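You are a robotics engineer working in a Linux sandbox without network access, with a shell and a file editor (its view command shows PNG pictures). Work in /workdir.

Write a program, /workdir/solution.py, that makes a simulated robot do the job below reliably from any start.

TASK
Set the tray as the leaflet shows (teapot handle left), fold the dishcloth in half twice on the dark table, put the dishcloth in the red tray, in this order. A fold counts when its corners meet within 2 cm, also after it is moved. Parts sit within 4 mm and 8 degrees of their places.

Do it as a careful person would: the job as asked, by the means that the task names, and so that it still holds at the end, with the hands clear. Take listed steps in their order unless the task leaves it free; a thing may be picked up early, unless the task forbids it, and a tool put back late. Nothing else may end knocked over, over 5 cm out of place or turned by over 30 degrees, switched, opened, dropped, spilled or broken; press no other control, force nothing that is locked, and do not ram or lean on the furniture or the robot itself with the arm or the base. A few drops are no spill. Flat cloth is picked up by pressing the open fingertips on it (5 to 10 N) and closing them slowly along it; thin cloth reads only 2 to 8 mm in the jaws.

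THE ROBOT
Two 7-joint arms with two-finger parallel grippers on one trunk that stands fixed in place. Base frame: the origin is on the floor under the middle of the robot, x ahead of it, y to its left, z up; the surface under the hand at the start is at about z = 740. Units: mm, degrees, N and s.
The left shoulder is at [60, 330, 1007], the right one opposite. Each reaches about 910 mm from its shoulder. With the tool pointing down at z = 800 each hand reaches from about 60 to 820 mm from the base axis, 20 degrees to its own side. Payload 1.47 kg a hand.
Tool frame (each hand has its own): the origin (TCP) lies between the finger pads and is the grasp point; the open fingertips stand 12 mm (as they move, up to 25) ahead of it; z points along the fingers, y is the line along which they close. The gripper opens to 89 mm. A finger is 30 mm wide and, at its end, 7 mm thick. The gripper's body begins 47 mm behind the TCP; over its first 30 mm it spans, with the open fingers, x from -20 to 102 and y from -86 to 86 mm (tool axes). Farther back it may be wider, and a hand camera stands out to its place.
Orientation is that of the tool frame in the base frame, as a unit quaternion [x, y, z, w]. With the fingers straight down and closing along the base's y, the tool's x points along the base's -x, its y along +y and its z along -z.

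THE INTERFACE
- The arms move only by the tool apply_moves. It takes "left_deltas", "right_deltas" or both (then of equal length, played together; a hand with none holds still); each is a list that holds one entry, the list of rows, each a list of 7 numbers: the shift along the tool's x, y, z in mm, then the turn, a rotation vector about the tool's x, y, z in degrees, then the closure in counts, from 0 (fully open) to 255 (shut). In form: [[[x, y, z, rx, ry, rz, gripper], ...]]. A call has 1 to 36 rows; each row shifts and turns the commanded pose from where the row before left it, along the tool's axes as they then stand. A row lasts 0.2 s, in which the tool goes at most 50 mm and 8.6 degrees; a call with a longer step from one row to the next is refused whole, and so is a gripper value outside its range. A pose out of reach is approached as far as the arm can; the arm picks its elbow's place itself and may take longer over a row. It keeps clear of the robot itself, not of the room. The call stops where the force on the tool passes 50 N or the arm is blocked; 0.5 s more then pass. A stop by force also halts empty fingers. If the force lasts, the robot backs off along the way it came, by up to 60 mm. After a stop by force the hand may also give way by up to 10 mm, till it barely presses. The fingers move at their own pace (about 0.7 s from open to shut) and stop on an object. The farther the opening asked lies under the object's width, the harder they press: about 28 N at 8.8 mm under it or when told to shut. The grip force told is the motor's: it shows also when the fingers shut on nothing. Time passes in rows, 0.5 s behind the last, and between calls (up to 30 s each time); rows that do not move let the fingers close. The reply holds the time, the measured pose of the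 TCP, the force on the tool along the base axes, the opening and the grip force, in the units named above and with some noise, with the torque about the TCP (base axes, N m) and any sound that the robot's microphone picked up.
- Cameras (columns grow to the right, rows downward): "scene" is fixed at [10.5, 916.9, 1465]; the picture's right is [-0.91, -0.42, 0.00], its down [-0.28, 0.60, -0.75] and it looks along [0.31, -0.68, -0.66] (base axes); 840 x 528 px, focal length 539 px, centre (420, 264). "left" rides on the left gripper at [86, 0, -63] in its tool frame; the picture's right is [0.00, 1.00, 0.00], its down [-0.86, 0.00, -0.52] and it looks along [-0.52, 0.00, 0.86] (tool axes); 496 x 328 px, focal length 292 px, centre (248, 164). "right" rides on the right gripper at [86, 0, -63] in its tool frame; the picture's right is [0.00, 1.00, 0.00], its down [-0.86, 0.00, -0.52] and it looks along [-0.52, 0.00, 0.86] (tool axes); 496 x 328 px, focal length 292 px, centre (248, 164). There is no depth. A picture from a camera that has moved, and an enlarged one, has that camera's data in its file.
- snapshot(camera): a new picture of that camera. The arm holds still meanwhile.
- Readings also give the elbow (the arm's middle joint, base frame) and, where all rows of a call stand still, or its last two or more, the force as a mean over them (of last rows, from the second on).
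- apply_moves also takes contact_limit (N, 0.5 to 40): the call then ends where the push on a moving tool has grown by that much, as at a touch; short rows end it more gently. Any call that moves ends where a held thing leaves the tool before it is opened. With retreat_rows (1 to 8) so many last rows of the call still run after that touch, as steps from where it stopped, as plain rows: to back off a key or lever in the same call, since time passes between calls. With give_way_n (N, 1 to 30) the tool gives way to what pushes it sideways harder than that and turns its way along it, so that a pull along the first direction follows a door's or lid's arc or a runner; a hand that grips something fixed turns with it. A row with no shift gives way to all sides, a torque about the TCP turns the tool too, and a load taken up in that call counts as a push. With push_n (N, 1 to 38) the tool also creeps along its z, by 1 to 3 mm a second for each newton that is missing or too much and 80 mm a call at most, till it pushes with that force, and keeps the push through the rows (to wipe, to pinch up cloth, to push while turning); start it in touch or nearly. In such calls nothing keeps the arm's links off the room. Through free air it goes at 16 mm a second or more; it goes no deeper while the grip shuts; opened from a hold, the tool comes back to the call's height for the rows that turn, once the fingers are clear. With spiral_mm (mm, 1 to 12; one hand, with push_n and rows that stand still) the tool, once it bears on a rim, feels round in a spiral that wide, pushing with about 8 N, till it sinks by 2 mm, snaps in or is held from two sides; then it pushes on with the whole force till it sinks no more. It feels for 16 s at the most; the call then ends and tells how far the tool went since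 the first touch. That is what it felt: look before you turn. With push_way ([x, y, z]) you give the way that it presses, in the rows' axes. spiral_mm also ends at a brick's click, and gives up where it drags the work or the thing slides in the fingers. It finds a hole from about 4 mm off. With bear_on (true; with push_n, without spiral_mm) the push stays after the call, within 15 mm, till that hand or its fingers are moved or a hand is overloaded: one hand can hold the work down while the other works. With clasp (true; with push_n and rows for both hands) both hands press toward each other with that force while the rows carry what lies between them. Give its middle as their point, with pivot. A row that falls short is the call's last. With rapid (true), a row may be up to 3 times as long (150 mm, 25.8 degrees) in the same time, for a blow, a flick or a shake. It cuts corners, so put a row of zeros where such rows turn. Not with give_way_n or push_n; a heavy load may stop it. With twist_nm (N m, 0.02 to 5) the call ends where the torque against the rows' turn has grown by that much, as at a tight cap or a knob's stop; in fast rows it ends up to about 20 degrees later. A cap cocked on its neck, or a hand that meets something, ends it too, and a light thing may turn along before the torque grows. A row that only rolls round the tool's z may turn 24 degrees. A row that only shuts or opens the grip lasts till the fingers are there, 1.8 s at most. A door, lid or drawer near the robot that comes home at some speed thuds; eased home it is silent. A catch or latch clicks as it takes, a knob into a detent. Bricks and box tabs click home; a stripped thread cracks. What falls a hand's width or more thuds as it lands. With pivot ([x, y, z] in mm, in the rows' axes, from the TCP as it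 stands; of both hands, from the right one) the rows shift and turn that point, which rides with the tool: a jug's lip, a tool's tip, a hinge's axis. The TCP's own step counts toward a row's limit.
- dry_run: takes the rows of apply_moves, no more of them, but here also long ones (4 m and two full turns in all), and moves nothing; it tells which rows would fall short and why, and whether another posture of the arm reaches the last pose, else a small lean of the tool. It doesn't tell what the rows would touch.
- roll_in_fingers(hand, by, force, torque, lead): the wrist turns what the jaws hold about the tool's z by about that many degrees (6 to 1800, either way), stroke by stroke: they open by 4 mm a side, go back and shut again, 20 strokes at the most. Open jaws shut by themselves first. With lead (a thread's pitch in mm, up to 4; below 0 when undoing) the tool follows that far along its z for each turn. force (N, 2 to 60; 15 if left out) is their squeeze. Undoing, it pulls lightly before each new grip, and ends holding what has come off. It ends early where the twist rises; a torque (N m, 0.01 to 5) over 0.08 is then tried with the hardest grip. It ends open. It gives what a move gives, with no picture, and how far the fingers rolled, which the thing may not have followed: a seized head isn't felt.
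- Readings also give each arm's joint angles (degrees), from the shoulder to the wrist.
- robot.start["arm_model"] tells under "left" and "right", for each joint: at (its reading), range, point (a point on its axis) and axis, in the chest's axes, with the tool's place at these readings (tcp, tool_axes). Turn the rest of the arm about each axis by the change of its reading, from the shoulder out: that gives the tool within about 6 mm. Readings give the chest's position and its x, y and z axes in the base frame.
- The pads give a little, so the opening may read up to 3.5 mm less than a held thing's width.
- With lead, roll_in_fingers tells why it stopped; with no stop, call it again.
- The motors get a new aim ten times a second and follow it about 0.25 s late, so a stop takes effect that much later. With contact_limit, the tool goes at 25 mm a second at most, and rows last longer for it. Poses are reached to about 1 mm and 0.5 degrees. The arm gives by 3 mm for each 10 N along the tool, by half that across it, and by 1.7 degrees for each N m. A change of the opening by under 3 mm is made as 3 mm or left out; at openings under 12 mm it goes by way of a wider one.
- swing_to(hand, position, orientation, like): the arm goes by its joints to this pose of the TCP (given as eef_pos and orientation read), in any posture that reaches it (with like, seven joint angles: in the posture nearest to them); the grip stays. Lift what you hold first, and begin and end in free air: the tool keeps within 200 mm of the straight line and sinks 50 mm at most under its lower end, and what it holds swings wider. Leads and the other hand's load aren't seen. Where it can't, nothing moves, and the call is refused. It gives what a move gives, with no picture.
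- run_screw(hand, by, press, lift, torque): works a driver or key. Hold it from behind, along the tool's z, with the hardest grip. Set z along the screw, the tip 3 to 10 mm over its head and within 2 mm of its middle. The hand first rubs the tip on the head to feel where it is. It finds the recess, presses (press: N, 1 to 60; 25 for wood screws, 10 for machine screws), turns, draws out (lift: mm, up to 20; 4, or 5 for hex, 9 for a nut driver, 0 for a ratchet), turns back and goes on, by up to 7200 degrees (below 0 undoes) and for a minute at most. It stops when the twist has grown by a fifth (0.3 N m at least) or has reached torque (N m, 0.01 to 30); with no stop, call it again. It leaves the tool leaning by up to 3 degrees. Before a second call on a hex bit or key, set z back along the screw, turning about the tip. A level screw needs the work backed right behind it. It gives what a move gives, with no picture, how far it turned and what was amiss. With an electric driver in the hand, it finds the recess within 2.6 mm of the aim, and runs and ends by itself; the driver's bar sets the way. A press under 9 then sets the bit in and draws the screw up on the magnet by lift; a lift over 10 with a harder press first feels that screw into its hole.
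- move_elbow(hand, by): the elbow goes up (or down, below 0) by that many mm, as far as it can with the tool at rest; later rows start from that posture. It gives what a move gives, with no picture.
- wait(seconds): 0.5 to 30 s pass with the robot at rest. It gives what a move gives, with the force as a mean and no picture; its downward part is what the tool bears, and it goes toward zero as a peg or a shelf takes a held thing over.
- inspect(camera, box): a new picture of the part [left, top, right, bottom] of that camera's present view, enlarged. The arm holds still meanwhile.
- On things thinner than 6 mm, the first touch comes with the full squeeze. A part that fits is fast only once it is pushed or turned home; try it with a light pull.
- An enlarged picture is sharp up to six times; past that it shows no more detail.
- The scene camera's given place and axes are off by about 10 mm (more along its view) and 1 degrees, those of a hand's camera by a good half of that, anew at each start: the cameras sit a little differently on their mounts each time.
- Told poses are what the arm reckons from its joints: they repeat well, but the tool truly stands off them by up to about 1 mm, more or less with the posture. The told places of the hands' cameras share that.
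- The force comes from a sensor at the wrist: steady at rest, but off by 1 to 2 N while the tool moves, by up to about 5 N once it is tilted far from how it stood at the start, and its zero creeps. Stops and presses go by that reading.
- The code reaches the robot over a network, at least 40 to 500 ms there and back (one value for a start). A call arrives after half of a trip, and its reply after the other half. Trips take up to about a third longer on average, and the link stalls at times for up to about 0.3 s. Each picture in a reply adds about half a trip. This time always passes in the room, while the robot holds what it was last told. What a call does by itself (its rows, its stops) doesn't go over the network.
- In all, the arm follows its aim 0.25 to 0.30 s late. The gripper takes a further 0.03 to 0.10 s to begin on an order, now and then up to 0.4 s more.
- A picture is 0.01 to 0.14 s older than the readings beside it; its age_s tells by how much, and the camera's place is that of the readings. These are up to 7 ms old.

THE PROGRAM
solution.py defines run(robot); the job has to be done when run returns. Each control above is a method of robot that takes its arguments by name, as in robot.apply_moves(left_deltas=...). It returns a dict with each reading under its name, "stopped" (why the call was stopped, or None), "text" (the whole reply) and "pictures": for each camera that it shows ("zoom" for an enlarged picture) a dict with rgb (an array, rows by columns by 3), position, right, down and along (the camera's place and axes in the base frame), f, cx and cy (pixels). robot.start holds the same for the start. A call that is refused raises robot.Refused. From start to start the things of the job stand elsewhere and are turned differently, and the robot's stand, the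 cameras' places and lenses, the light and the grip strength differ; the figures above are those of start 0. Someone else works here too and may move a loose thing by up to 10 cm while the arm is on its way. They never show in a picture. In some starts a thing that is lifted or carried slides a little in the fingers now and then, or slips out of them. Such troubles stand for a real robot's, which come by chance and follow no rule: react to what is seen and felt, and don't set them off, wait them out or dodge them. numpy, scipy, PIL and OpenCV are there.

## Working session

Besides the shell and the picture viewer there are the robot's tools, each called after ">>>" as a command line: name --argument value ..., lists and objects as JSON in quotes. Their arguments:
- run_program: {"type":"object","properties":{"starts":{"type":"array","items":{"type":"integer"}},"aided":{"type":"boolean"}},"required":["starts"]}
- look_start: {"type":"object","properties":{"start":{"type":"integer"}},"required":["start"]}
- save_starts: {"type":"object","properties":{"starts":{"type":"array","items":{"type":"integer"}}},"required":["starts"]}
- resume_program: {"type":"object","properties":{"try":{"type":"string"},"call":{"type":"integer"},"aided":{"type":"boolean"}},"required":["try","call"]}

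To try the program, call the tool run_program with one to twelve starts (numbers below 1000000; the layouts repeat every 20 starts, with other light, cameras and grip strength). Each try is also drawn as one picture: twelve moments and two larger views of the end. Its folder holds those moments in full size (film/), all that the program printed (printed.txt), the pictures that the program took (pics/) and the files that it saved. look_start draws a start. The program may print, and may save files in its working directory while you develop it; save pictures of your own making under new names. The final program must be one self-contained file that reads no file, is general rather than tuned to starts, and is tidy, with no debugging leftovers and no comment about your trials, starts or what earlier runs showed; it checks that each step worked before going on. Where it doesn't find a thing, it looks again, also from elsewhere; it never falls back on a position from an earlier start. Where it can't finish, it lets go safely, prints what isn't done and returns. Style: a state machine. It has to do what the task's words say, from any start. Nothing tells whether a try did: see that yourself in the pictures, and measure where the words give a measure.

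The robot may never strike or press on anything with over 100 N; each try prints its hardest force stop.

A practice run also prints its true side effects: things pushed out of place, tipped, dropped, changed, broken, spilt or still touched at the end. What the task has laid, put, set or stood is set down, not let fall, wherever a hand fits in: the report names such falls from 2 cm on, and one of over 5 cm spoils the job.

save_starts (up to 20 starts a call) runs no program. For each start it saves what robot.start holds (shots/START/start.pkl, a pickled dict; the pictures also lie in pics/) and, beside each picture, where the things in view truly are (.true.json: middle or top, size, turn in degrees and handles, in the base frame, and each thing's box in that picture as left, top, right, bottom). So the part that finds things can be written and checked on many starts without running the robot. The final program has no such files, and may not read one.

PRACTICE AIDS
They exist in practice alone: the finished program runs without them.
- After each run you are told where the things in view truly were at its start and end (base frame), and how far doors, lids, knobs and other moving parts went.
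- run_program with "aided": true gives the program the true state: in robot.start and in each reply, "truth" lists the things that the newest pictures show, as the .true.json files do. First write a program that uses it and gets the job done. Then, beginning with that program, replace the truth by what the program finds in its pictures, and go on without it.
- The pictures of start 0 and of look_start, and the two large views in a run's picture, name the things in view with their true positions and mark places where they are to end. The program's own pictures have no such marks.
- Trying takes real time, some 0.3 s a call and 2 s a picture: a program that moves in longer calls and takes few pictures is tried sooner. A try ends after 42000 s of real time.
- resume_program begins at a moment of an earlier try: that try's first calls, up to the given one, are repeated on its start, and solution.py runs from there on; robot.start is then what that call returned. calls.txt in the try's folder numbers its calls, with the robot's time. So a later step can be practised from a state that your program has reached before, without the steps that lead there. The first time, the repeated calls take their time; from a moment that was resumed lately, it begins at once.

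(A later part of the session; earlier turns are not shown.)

View /workdir/dev/a.png

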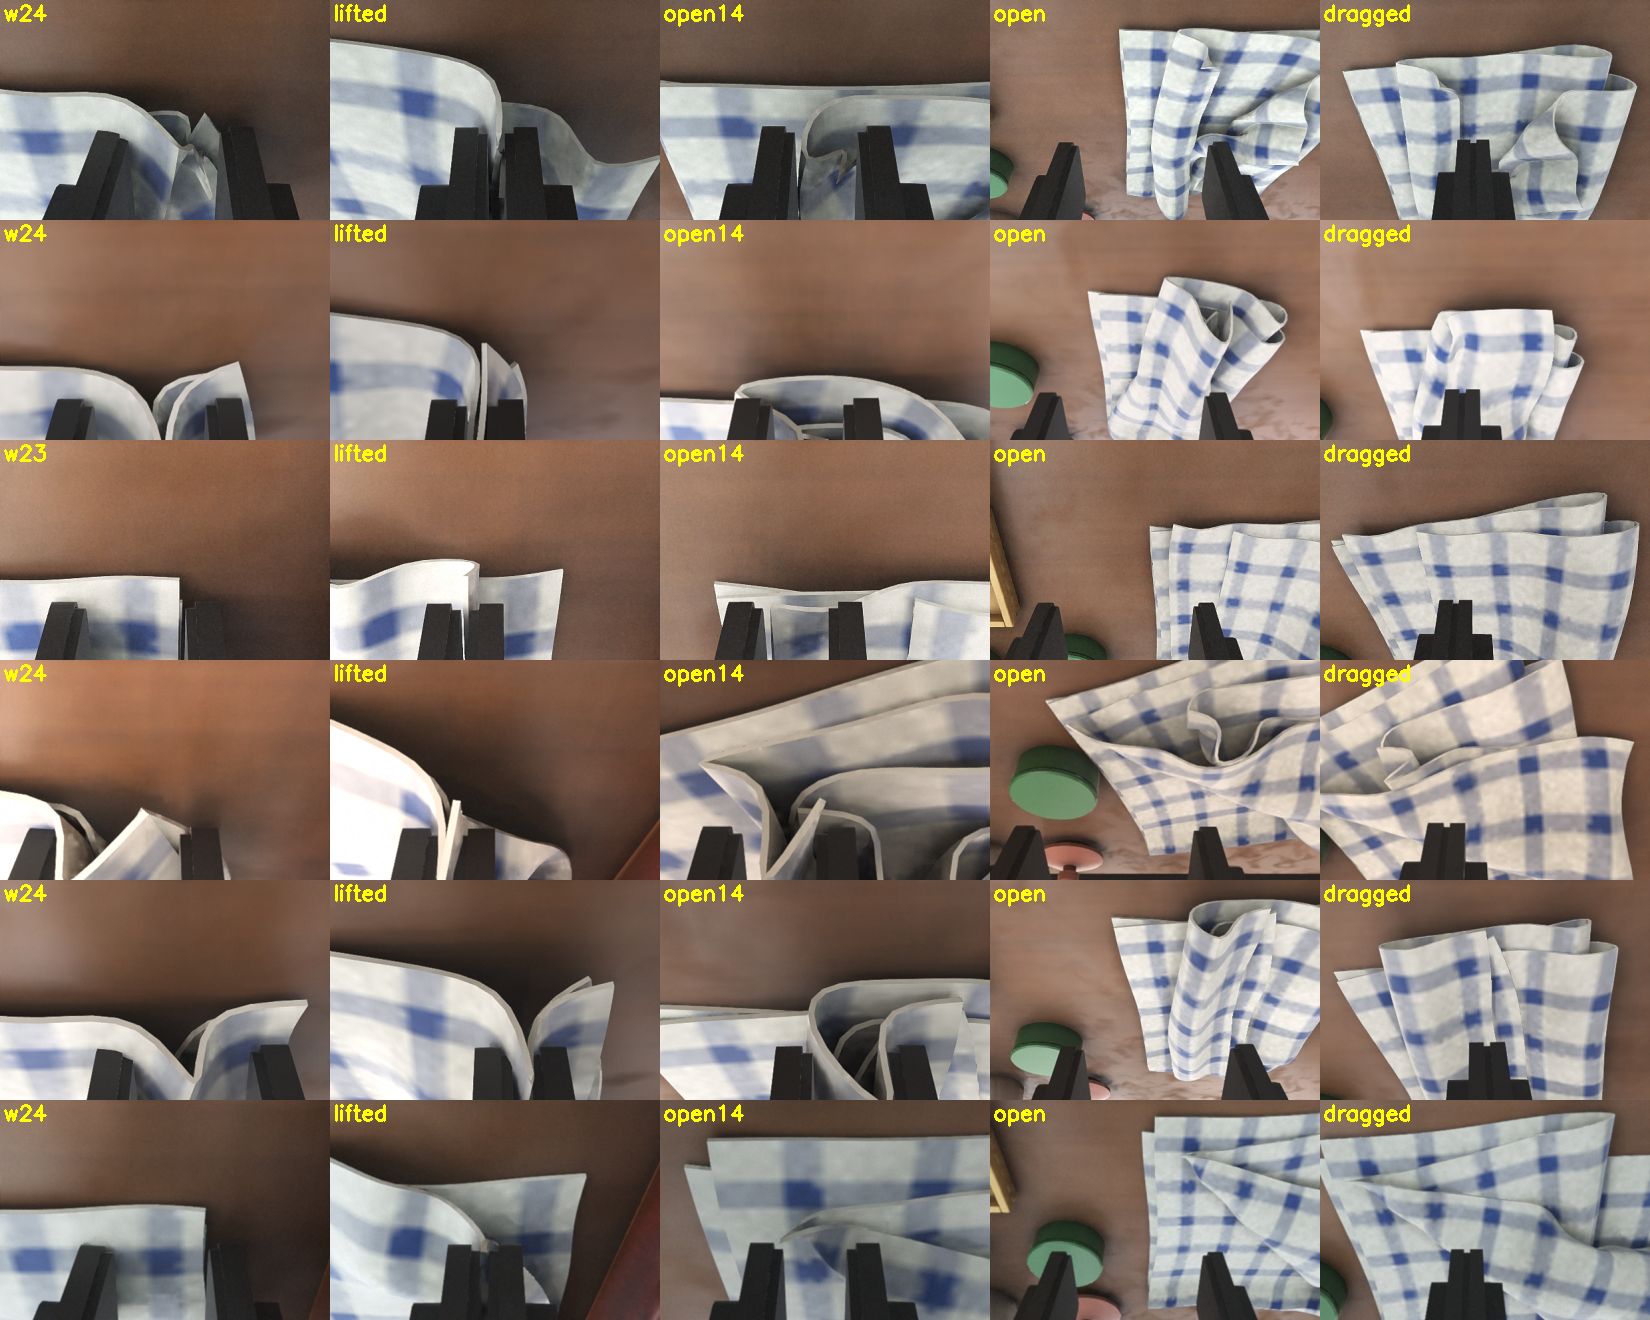

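```bash
cd /workdir; ls; ls src dev; wc -l src/*.py dev/*.py; cat src/a_core.py
```

```text
dev
pics
runs
shots
solution.py
src
start0
dev:
a.png
b.png
cal9.pkl
cl.py
devtools.py
e1.py
e10.py
e11.py
e12.py
e2.py
e3.py
e4.py
e5.py
e6.py
e7.py
e8.py
e9.py
f1.py
f10.py
f2.py
f2p.py
f3.py
f4.py
f5.py
f6.py
f7.py
f8.py
f9.py
fc.py
g1.py
g2.py
g3.py
keys.py
lib0.py
m0.png
m1.png
m2.png
m3.png
meta.py
mk.sh
mkr.sh
mont.py
pars.py
pp.py
r1.py
sum.sh
t1.py
t2.py
t3.py
tmp
vis0.py
zz.py

src:
a_core.py
b_things.py
d_cloth.py
   332 src/a_core.py
   138 src/b_things.py
   138 src/d_cloth.py
    49 dev/cl.py
    25 dev/devtools.py
    16 dev/e1.py
    21 dev/e10.py
    24 dev/e11.py
    39 dev/e12.py
    26 dev/e2.py
    51 dev/e3.py
    26 dev/e4.py
    59 dev/e5.py
    35 dev/e6.py
    34 dev/e7.py
    16 dev/e8.py
    37 dev/e9.py
    60 dev/f1.py
    17 dev/f10.py
    42 dev/f2.py
    24 dev/f2p.py
     7 dev/f3.py
    18 dev/f4.py
    58 dev/f5.py
    69 dev/f6.py
    69 dev/f7.py
    18 dev/f8.py
    35 dev/f9.py
    66 dev/fc.py
     4 dev/g1.py
    66 dev/g2.py
    45 dev/g3.py
     3 dev/keys.py
    98 dev/lib0.py
    11 dev/meta.py
    12 dev/mont.py
     1 dev/pars.py
    12 dev/pp.py
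    21 dev/r1.py
    15 dev/t1.py
     9 dev/t2.py
    19 dev/t3.py
    17 dev/vis0.py
     4 dev/zz.py
  1886 total
"""Sets the tea tray, folds the dishcloth twice and lays it in the red tray.

Lengths are in mm and angles in degrees, in the robot's base frame.
"""
from dataclasses import dataclass, replace
from typing import NamedTuple

import cv2
import numpy as np
from scipy.ndimage import gaussian_filter1d, map_coordinates
from scipy.optimize import least_squares
from scipy.sparse.csgraph import connected_components
from scipy.spatial.transform import Rotation

TABLE = 740.0
X, Y, Z = np.eye(3)


class Trouble(Exception):
    """A step did not go as it should."""


# ---------------------------------------------------------------- geometry

def way(angle):
    """The level unit vector at this angle from the base's x axis."""
    a = np.radians(angle)
    return np.stack([np.cos(a), np.sin(a), 0 * a], -1)


def heading(v):
    return float(np.degrees(np.arctan2(v[1], v[0])))


def wrap(angle):
    return (angle + 180) % 360 - 180


def at(p, z):
    return np.array([p[0], p[1], z], float)


def apart(p, q):
    """The level distance between two points."""
    return float(np.hypot(p[0] - q[0], p[1] - q[1]))


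def turned(points, angle):
    return Rotation.from_euler('z', angle, degrees=True).apply(points)


@dataclass(frozen=True)
class Pose:
    """A pose of the tool. With all angles zero it points down, its camera toward the robot."""
    p: np.ndarray
    yaw: float
    pitch: float = 0.0
    roll: float = 0.0

    DOWN = np.diag([-1.0, 1.0, -1.0])

    @classmethod
    def read(cls, position, quaternion):
        turn = Rotation.from_matrix(Rotation.from_quat(quaternion).as_matrix() @ cls.DOWN)
        return cls(np.array(position, float), *turn.as_euler('ZYX', degrees=True))

    @property
    def axes(self):
        return Rotation.from_euler('ZYX', [self.yaw, self.pitch, self.roll], degrees=True).as_matrix() @ self.DOWN

    def shifted(self, by):
        return replace(self, p=self.p + by)

    def raised_to(self, z):
        return replace(self, p=at(self.p, z))

    def to_base(self, points):
        return np.asarray(points) @ self.axes.T + self.p


# ---------------------------------------------------------------- the hand

CAMERA_PLACE = np.array([86.0, 0.0, -63.0])
CAMERA_AIM = np.array([-0.385, 0.0, 0.923])     # toward the middle of what the fingers leave in sight
OPEN = 89.0


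def fingertip(width):
    """How far the fingertips stand ahead of the TCP at this opening."""
    return float(np.interp(width, [0, 8, 19, 37, 54, 72, 89], [24.8, 25.5, 25.7, 24.8, 22.7, 18.7, 12.7]))


def tips_at(point, width, yaw, pitch=0.0, roll=0.0):
    """The pose that brings the middle of the fingertips to this point."""
    pose = Pose(np.asarray(point, float), yaw, pitch, roll)
    return pose.shifted(-pose.axes[:, 2] * fingertip(width))


def camera_at(target, distance, yaw, pitch, roll=0.0):
    """The pose from which the hand camera looks at the target."""
    pose = Pose(np.asarray(target, float), yaw, pitch, roll)
    return pose.shifted(-pose.axes @ (CAMERA_PLACE + CAMERA_AIM * distance))


def finger_points(width):
    """Points on the outside of the finger on the tool's +y side."""
    return np.array([(x, width / 2 + y, fingertip(width) - back)
                     for back, thick in ((0, 8), (18, 17), (38, 30), (55, 40))
                     for x in (-15, 0, 15) for y in (0, thick)], float)


def hand_points(width):
    """Points on the outside of fingers, gripper body, camera and wrist, in the tool frame."""
    finger = finger_points(width)
    body = [(x, y, z) for z in (-47, -90) for x in np.linspace(-30, 102, 5) for y in np.linspace(-86, 86, 7)
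            if abs(y) < 60 or x < 40]
    wrist = [65 * way(a) + z * Z for a in range(0, 360, 45) for z in (-130, -190, -250)]
    return np.vstack([finger, finger * [1, -1, 1], body, wrist])


class Step(NamedTuple):
    """One leg of a move: the pose and the opening to reach (None keeps them), in so many rows at least."""
    pose: Pose = None
    width: float = None
    rows: int = 1


class Arm:
    """One arm: its readings, its reach and the correction of its camera's mount."""

    def __init__(self, rig, name, shoulder, rest, rest_joints):
        self.rig, self.name = rig, name
        self.shoulder, self.rest, self.rest_joints = np.array(shoulder, float), rest, rest_joints
        self.asked = OPEN
        self.mount = np.zeros(6)

    def reading(self, key):
        return self.rig.reply[f'{self.name}_{key}']

    @property
    def pose(self):
        return Pose.read(self.reading('eef_pos'), self.reading('orientation'))

    @property
    def width(self):
        return self.reading('gripper_width')

    def polar(self, pose):
        """Bearing and distance of the wrist from the shoulder, and the hand's turn against the bearing."""
        wrist = pose.p - 247 * pose.axes[:, 2] - self.shoulder
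        return heading(wrist), float(np.hypot(*wrist[:2])), (pose.yaw - heading(wrist)) % 360

    def reaches(self, pose):
        _, radius, turn = self.polar(pose)
        rise = pose.p[2] - 247 * pose.axes[2, 2] - self.shoulder[2]
        return radius > 170 and 232 < np.hypot(radius, rise) < 685 and 30 <= turn <= 330

    def between(self, start, end, share):
        """The pose part way along a straight move; the wrist never turns through its stop."""
        (a, _, turn_a), (b, _, turn_b) = self.polar(start), self.polar(end)
        return Pose(start.p + (end.p - start.p) * share, start.yaw + (b + turn_b - a - turn_a) * share,
                    start.pitch + (end.pitch - start.pitch) * share, start.roll + (end.roll - start.roll) * share)

    def route(self, start, end, legs=6):
        """Poses from start to end that keep the wrist away from the shoulder's axis."""
        poses = [self.between(start, end, k / legs) for k in range(1, legs)]
        least = min(245, self.polar(start)[1], self.polar(end)[1])
        return [q.shifted(way(self.polar(q)[0]) * max(0, least - self.polar(q)[1])) for q in poses] + [end]

    def move(self, *steps, **options):
        return self.rig.move({self: steps}, **options)

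    def settle(self, pose):
        """Takes out what is left of the error at the end of a move."""
        for _ in range(2):
            if np.linalg.norm(self.pose.p - pose.p) > 0.5:
                self.move(pose, hold=1)

    def vantage(self, target, distance, yaw):
        """The pose in reach from which the camera looks most squarely down on the target."""
        leans = sorted(((p, r) for p in range(-24, 25, 8) for r in range(-32, 33, 8)), key=lambda v: np.hypot(*v))
        for turn in (0, 30, -30, 60, -60):
            for pitch, roll in leans:
                pose = camera_at(target, distance, yaw + turn, 23 + pitch, roll)
                if self.reaches(pose):
                    return pose
        return None

    def go_to_rest(self):
        """Swings the empty hand, from free air, into the rest posture."""
        robot = self.rig.robot
        try:
            self.rig.reply = robot.swing_to(hand=self.name, position=self.rest.p.tolist(), like=self.rest_joints,
                                            orientation=Rotation.from_matrix(self.rest.axes).as_quat().tolist())
        except robot.Refused:
            self.move(*self.route(self.pose, self.rest))

    def look(self):
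        reply = self.rig.robot.snapshot(camera=self.name)
        return View(reply['pictures'][self.name], self)


class Rig:
    """Both arms, and the moves that they make."""

    def __init__(self, robot):
        self.robot, self.reply = robot, robot.start
        self.left = Arm(self, 'left', (60, 330, 1007), Pose(np.array([420.0, 420, 1020]), 180),
                        [-14, -21, 0, 129, 0, 72, -14])
        self.right = Arm(self, 'right', (60, -330, 1007), Pose(np.array([400.0, -520, 1020]), 150),
                         [-29, -17, 0, 126, 0, 71, 1])

    def move(self, paths, pace=45.0, hold=0, **options):
        """Runs the arms' steps side by side, pace mm a row. Returns why the move stopped, if it did."""
        paths = {arm: [s if isinstance(s, Step) else Step(s) for s in steps] for arm, steps in paths.items()}
        poses = {arm: arm.pose for arm in paths}
        rows = {arm: [] for arm in paths}
        for steps in zip(*paths.values()):
            count = max(self._rows_needed(arm, poses[arm], step, pace) for arm, step in zip(paths, steps))
            for arm, step in zip(paths, steps):
                rows[arm] += self._rows(arm, poses[arm], step, count)
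                poses[arm] = step.pose or poses[arm]
                arm.asked = arm.asked if step.width is None else step.width
        for arm in paths:
            rows[arm] += self._rows(arm, poses[arm], Step(), hold)
        for first in range(0, len(rows[arm]), 36):
            self.reply = self.robot.apply_moves(
                **{f'{arm.name}_deltas': [rows[arm][first:first + 36]] for arm in paths}, **options)
            if self.reply['stopped']:
                return self.reply['stopped']
        if 'push_n' not in options and any(np.linalg.norm(arm.pose.p - poses[arm].p) > 12 for arm in paths):
            return 'the move fell short'
        return None

    @staticmethod
    def _rows_needed(arm, start, step, pace):
        end = arm.between(start, step.pose or start, 1)
        turn = np.hypot(end.yaw - start.yaw, abs(end.pitch - start.pitch) + abs(end.roll - start.roll))
        return int(max(step.rows, np.ceil(np.linalg.norm(end.p - start.p) / pace), np.ceil(turn / 8)))

    @staticmethod
    def _rows(arm, start, step, count):
        rows, last = [], start
        for k in range(1, count + 1):
            pose = arm.between(start, step.pose or start, k / count)
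            width = arm.asked if step.width is None else arm.asked + (step.width - arm.asked) * k / count
            turn = Rotation.from_matrix(last.axes.T @ pose.axes).as_rotvec(degrees=True)
            closure = float(np.clip((OPEN - width) * 255 / OPEN, 0, 255))
            rows.append([*((pose.p - last.p) @ last.axes).tolist(), *turn.tolist(), closure])
            last = pose
        return rows


# ---------------------------------------------------------------- pictures

class View:
    """A picture of a hand camera, with the means to measure in it."""

    def __init__(self, picture, arm):
        self.arm, self.pose, self.width = arm, arm.pose, arm.width
        self.rgb = np.asarray(picture['rgb'], np.float32)
        self.told_place = np.array(picture['position'], float)
        self.told_axes = np.array([picture['right'], picture['down'], picture['along']], float)
        self.f, self.centre = picture['f'], np.array([picture['cx'] - 0.5, picture['cy'] - 0.5])
        self.clear = np.ones(self.rgb.shape[:2], np.uint8)
        for side in (1, -1):
            finger = self.project(self.pose.to_base(finger_points(self.width) * [1, side, 1]))
            cv2.fillConvexPoly(self.clear, cv2.convexHull(finger.astype(np.int32)), 0)
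        self.clear = cv2.erode(self.clear, np.ones((9, 9), np.uint8))

    def camera(self, mount=None):
        mount = self.arm.mount if mount is None else mount
        return (self.told_place + mount[:3] @ self.told_axes,
                Rotation.from_rotvec(mount[3:], degrees=True).as_matrix().T @ self.told_axes)

    def project(self, points):
        place, axes = self.camera()
        q = (np.asarray(points) - place) @ axes.T
        return q[..., :2] / np.maximum(q[..., 2:], 1) * self.f + self.centre

    def onto(self, pixels, z, mount=None):
        """Where the rays of these pixels meet the level z."""
        place, axes = self.camera(mount)
        rays = (np.asarray(pixels) - self.centre) / self.f @ axes[:2] + axes[2]
        return place + rays * ((z - place[2]) / rays[..., 2])[..., None]

    def colours(self, points):
        """The colours seen at a grid of points, and which of the points are in sight."""
        pixels = self.project(points).astype(np.float32)
        return (cv2.remap(self.rgb, pixels, None, cv2.INTER_LINEAR, borderMode=cv2.BORDER_REPLICATE),
                cv2.remap(self.clear, pixels, None, cv2.INTER_NEAREST) > 0)


class Plan:
    """A view redrawn from above, true to scale at the level of its centre. Rows run along x, columns along y."""

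    def __init__(self, view, centre, half, scale=1.0):
        self.origin, self.scale = np.asarray(centre, float) - [half, half, 0], scale
        count = int(2 * half / scale) + 1
        self.rgb, self.seen = view.colours(self.place(np.indices((count, count)).transpose(1, 2, 0)))

    def place(self, cells):
        return self.origin + np.asarray(cells) @ np.eye(2, 3) * self.scale

    def cell(self, points):
        return np.rint((np.asarray(points) - self.origin)[..., :2] / self.scale).astype(int)

    def blur(self, image, size):
        return cv2.GaussianBlur(np.asarray(image, np.float32), (0, 0), size / self.scale)

    def disc(self, radius):
        size = 2 * int(radius / self.scale) + 1
        return cv2.getStructuringElement(cv2.MORPH_ELLIPSE, (size, size))

    def peaks(self, image, least, spacing):
        """The cells where the image has a peak higher than least."""
        return np.argwhere((image >= cv2.dilate(image, self.disc(spacing))) & (image > least))


def calibrate(arm, sightings):
    """Fits the camera's mount so that all views agree. A sighting is (view, ids, pixels, heights) of some marks."""
    ids = np.concatenate([s[1] for s in sightings])
    count = np.maximum(np.bincount(ids), 1)

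    def misfit(mount):
        spots = np.vstack([view.onto(pixels, z, mount) for view, _, pixels, z in sightings])
        return np.concatenate([spots[:, k] - (np.bincount(ids, spots[:, k]) / count)[ids] for k in (0, 1)]
                              + [mount[:3] * 0.04, mount[3:] * 0.35])

    fit = least_squares(misfit, arm.mount, loss='soft_l1', f_scale=0.4)
    arm.mount = fit.x
    return float(np.median(np.abs(fit.fun)))
```

```bash
cd /workdir; cat src/b_things.py src/d_cloth.py
```

```text
# ---------------------------------------------------------------- the tea things

@dataclass(frozen=True)
class Kind:
    """The shape of a round part. Heights count from its foot."""
    name: str
    width: float        # across the place where it is gripped
    grip: float         # height of the fingertips in that grip
    rim: tuple          # radius and height of the circle that the cameras measure
    hull: tuple         # upright cylinders (x, y, radius, top) that enclose it

    @property
    def top(self):
        return max(c[3] for c in self.hull)


TEAPOT = Kind('teapot', 68.6, 56.5, (34.3, 64), (
    (0, 0, 46, 44), (0, 0, 40, 52), (0, 0, 34.3, 64),
    (55, 0, 10, 51), (70, 0, 11, 57), (85, 0, 13, 64), (0, -50, 9, 50), (0, -63, 8, 61)))
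STRAINER = Kind('strainer', 59, 30, (29.5, 36), ((0, 0, 29.5, 36),))
TEAPOT_LID = Kind('teapot lid', 18, 17, (29.5, 9.5), ((0, 0, 29.5, 12), (0, 0, 9, 32)))
CADDY = Kind('caddy', 50.5, 33, (21.6, 70), ((0, 0, 25.5, 70),))
CADDY_LID = Kind('caddy lid', 52, 5, (25.5, 20), ((0, 0, 26, 20),))
CUP = Kind('cup', 48.5, 32, (24.5, 50), ((0, 0, 24.5, 50),))

TRAY_HALF = np.array([87.0, 135.0])
TRAY_FLOOR, RING_TOP = TABLE + 8, TABLE + 12.4
RINGS = np.array([(34, 20, 34.2), (40, -88.2, 28.7),                    # x, y and radius on the tray
                  (-52.3, 96, 23.7), (-52.3, 32, 23.7), (-52.3, -32, 23.7), (-52.3, -96, 23.7)])


@dataclass(eq=False)
class Part:
    """A part where it stands; turn is the heading of the teapot's handle."""
    kind: Kind
    foot: np.ndarray
    turn: float = 0.0
    placed: bool = False

    def hull(self):
        hull = np.array(self.kind.hull, float)
        centres = turned(hull[:, :3] * [1, 1, 0], self.turn) + self.foot
        return np.c_[centres[:, :2], hull[:, 2], hull[:, 3] + self.foot[2]]

    def underside(self):
        """Points that bound the part from below while it is carried."""
        return np.array([at(c, self.foot[2]) + c[2] * way(a) for c in self.hull() for a in range(0, 360, 45)])


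@dataclass
class Tray:
    centre: np.ndarray
    turn: float = 0.0

    def ring(self, index, z=RING_TOP):
        return at(self.centre + turned(at(RINGS[index], 0), self.turn), z)

    def hull(self):
        spots = [(x, y, 0) for x in np.linspace(-79, 79, 10) for y in np.linspace(-127, 127, 15)]
        return np.array([(x, y, 10, TABLE + 16) for x, y, _ in turned(spots, self.turn) + self.centre])


def clearance(points, hulls):
    """The least gap between the points and the upright cylinders."""
    beside = np.linalg.norm(points[:, None, :2] - hulls[:, :2], axis=2) - hulls[:, 2]
    return float(np.maximum(beside, points[:, None, 2] - hulls[:, 3]).min())


def opening_for(kind):
    return min(kind.width + 16, 84)


def hand_gap(pose, width, hulls):
    """The room round a hand at this pose; the fingers may come nearer to things than the rest."""
    points = pose.to_base(hand_points(width))
    fingers = 2 * len(finger_points(width))
    return min(clearance(points[:fingers], hulls), clearance(points[fingers:], hulls) / 2,
               (points[fingers:, 2].min() - TABLE) / 2)


def grasp_pose(part, yaw, pitch):
    return tips_at(part.foot + Z * part.kind.grip, part.kind.width, yaw, pitch)


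def plan_grasp(arm, part, goal, hulls):
    """Chooses the hand's pitch, and its yaws for taking the part and for setting it down as the goal."""
    def merit(thing, yaw, pitch, width):
        pose = grasp_pose(thing, yaw, pitch)
        if not (arm.reaches(pose) and arm.reaches(pose.shifted(Z * 90))):
            return -1e3
        return min(hand_gap(pose, width, hulls), 14) - abs(arm.polar(pose)[2] - 180) / 100

    if part.kind is TEAPOT:
        offsets = [side + skew for side in (90, 270) for skew in range(-30, 31, 15)]
        takes, puts = np.add(offsets, part.turn), np.add(offsets, goal.turn)
    else:
        takes = puts = np.arange(0, 360, 10.0)
    best = None
    for pitch in (0, 10, -10, 20, -20, 30):
        take = np.array([merit(part, yaw, pitch, opening_for(part.kind)) for yaw in takes])
        put = np.array([merit(goal, yaw, pitch, part.kind.width + 8) for yaw in puts])
        score = np.minimum.outer(take, put) + np.add.outer(take, put) / 4 - abs(pitch) / 3
        if part.kind is TEAPOT:
            score = np.where(np.eye(len(takes)), score, -1e4)
        i, j = np.unravel_index(score.argmax(), score.shape)
        if best is None or score[i, j] > best[0]:
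            best = score[i, j], min(take[i], put[j]), takes[i], puts[j], pitch
        if best[0] > 18 - (abs(pitch) + 10) / 3:
            break
    if best[1] < -3:
        raise Trouble(f'there is no room or reach to move the {part.kind.name}')
    return best[2:]


def travel(arm, goal, hulls, load=None, width=None):
    """Goes up, across and down to the goal, as low as the things on the way allow."""
    start = arm.pose
    points = hand_points(max(arm.width, width or 0))
    if load is not None:
        points = np.vstack([points, (load.underside() - start.p) @ start.axes])
    for height in np.arange(min(start.p[2], goal.p[2]), TABLE + 340, 15).tolist() + [TABLE + 340]:
        ends = [q.raised_to(max(height, q.p[2])) for q in (start, goal)]
        if all(clearance(q.to_base(points), hulls) > 18 for q in arm.route(*ends, 18)[:-1]):
            break
    stop = arm.move(ends[0], *[Step(q, width) for q in arm.route(*ends)], goal, pace=40, hold=1)
    if stop:
        raise Trouble(f'the way was not free ({stop})')


def look_at(arm, target, distance, yaw, hulls):
    """A picture of the target from above, or None where the arm has no such pose."""
    pose = arm.vantage(target, distance, yaw)
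    if pose is None or clearance(pose.to_base(hand_points(OPEN)), hulls) < 20:
        return None
    travel(arm, pose, hulls)
    return arm.look()


# ---------------------------------------------------------------- seeing the cloth

def blueness(plan):
    rgb = plan.blur(plan.rgb, 0.8) + 8
    return np.log(rgb[..., 2] / rgb[..., 0])


def blue_squares(plan):
    """The dark squares of the check pattern: the largest group of blue spots at the pattern's pitch."""
    blue = blueness(plan)
    spots = plan.blur(blue, 2.5) - plan.blur(blue, 7)
    inside = cv2.erode(plan.seen.astype(np.uint8), plan.disc(8), borderValue=0) > 0
    cells = plan.peaks(np.where(inside & (plan.blur(blue, 2.5) > 0.2), spots, 0), 0.12, 9)
    if len(cells) < 6:
        return np.zeros((0, 3))
    gaps = np.linalg.norm(cells[:, None] - cells, axis=2) * plan.scale
    linked = (abs(gaps - 30) < 6).astype(int)
    linked *= ((linked @ linked * (abs(gaps - 42) < 7)) >= 2).any(1)
    groups = connected_components(linked * linked.T, directed=False)[1]
    cells = cells[groups == np.bincount(groups).argmax()]
    i, j = cells.T
    steps = [(spots[i + a, j + b] - spots[i - a, j - b])
             / (4 * spots[i, j] - 2 * spots[i + a, j + b] - 2 * spots[i - a, j - b]) for a, b in ((1, 0), (0, 1))]
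    return plan.place(cells + np.clip(np.transpose(steps), -0.5, 0.5))


class Sheet:
    """The cloth's outline, with the rectangle round it: x and y are that rectangle's axes."""

    def __init__(self, edge, squares, whole):
        self.edge, self.squares, self.whole = edge, squares, whole
        centre, _, angle = cv2.minAreaRect(edge[:, :2].astype(np.float32))
        self.centre, self.turn = at(centre, edge[0, 2]), (angle + 45) % 90 - 45
        self.x, self.y = way(self.turn), way(self.turn + 90)
        self.size = np.array([np.ptp(edge @ self.x), np.ptp(edge @ self.y)])

    def ends(self, point, axis):
        """Where the line through the point along the axis leaves the cloth, behind and ahead."""
        along, aside = (self.edge - point) @ axis, (self.edge - point) @ np.cross(Z, axis)
        along = along[abs(aside) < abs(aside).min() + 10]
        middle = (along.min() + along.max()) / 2
        return point + axis * np.median(along[along <= middle]), point + axis * np.median(along[along >= middle])

    def middle(self, point, axis):
        return np.mean(self.ends(point, axis), axis=0)


def find_sheet(view, near, z=TABLE + 1.5):
    """The cloth as this view shows it, or None."""
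    plan = Plan(view, at(near, z), 330)
    squares = blue_squares(plan)
    if len(squares) < 6:
        return None
    checked = np.zeros(plan.seen.shape, np.uint8)
    cv2.fillConvexPoly(checked, cv2.convexHull(plan.cell(squares)[:, ::-1].astype(np.int32)), 1)
    blue, light = blueness(plan), plan.rgb.mean(2)
    white, bright = np.percentile(blue[checked > 0], 15), np.median(light[checked > 0])
    around = cv2.dilate(checked, plan.disc(70)) & plan.seen
    ground = np.median(blue[(around > 0) & (blue < white - 0.15)])
    mask = around & (blue > white - min((white - ground) / 2, 0.35)) & (light > 0.3 * bright)
    mask = cv2.morphologyEx(mask, cv2.MORPH_OPEN, plan.disc(3))
    labels = cv2.connectedComponents(mask, connectivity=4)[1]
    mask = (labels == np.bincount(labels[(checked & mask) > 0]).argmax()).astype(np.uint8)
    contour = max(cv2.findContours(mask, cv2.RETR_EXTERNAL, cv2.CHAIN_APPROX_NONE)[0], key=len)[:, 0, ::-1]
    hidden = cv2.dilate(1 - around, plan.disc(3))[tuple(contour.T)] > 0
    return Sheet(plan.place(contour), squares, hidden.mean() < 0.02)


def calibrate_on_cloth(arm, views, sheets):
    """Fits the camera's mount to the pattern's squares, seen in several views of the whole cloth."""
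    marks = sheets[0].squares - sheets[0].centre
    sightings = []
    for view, sheet in zip(views, sheets):
        gaps = np.linalg.norm((sheet.squares - sheet.centre)[:, None] - marks, axis=2)
        good = gaps.min(1) < 11
        sightings.append((view, gaps.argmin(1)[good], view.project(sheet.squares[good]), sheet.centre[2]))
    return calibrate(arm, sightings)


# ---------------------------------------------------------------- handling the cloth

class Hold(NamedTuple):
    """Where and how a hand holds the cloth; p is the spot under the fingertips."""
    p: np.ndarray
    yaw: float
    pitch: float = 0.0

    def pose(self, height, width=0.0, shift=0.0, roll=0.0):
        """The pose with the lowest edge of the fingertips this high over the table."""
        point = at(self.p + shift, TABLE + height + 15 * abs(np.sin(np.radians(self.pitch))))
        return tips_at(point, width, self.yaw, self.pitch, roll)


def pinch(rig, holds, opening, thickness, unload_at=None):
    """Gathers the cloth into a ridge under each hand, shuts on it and lifts it a little.

    Squeezing the ridge while the fingers bear on the table draws in the top layer alone; so with several
    layers they bear only till the opening is unload_at.
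    """
    def each(steps):
        return {arm: steps(arm, hold) for arm, hold in holds.items()}

    stop = (rig.move(each(lambda a, h: [Step(h.pose(85, opening), opening), h.pose(40, opening)]), hold=2)
            or rig.move(each(lambda a, h: [h.pose(thickness + 3, opening)]), pace=8, hold=1))
    if stop:
        raise Trouble(f'the fingers did not get down to the cloth ({stop})')
    rig.move(each(lambda a, h: [Step(rows=3)]), push_n=7, bear_on=True)
    last = unload_at or 14
    widths = np.linspace(opening, last, int((opening - last) / 6) + 2)[1:]
    rig.move(each(lambda a, h: [Step(a.pose.shifted(a.pose.axes[:, 2] * (fingertip(opening) - fingertip(w))), w)
                                for w in widths] + [Step(width=unload_at or 0)]),
             hold=0 if unload_at else 2, push_n=7, bear_on=True)
    if unload_at:
        rig.move(each(lambda a, h: [Step(a.pose.shifted(Z * 5), rows=2)]))
        rig.move(each(lambda a, h: [Step(width=0)]), hold=1)
    rig.move(each(lambda a, h: [h.pose(35)]), pace=15, hold=1)


def lay(rig, holds, toward, length, height, lean=None):
    """Lifts the cloth till it hangs, and draws it out on the table so that the hands end at the holds."""
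    run = 1.15 * length + 25
    lean = lean or {}

    def roll(arm, hold):
        return -lean.get(arm, 0) * float(way(hold.yaw + 90) @ toward)

    return (rig.move({arm: [arm.pose.raised_to(hold.pose(length + 15).p[2]), hold.pose(length + 15, 0, -toward * run)]
                      for arm, hold in holds.items()}, pace=25, hold=4)
            or rig.move({arm: [hold.pose(length - 15, 0, -toward * (run - 40)), hold.pose(height, roll=roll(arm, hold))]
                         for arm, hold in holds.items()}, pace=18, hold=1))


def let_go(rig, arms, toward, push=25):
    """Opens the fingers a little and tips the ridge over as they leave."""
    rig.move({arm: [Step(width=25), Step(rows=2), arm.pose.shifted(toward * push + Z * 12),
                    arm.pose.shifted(toward * (push + 5) + Z * 80)] for arm in arms}, pace=15)
```

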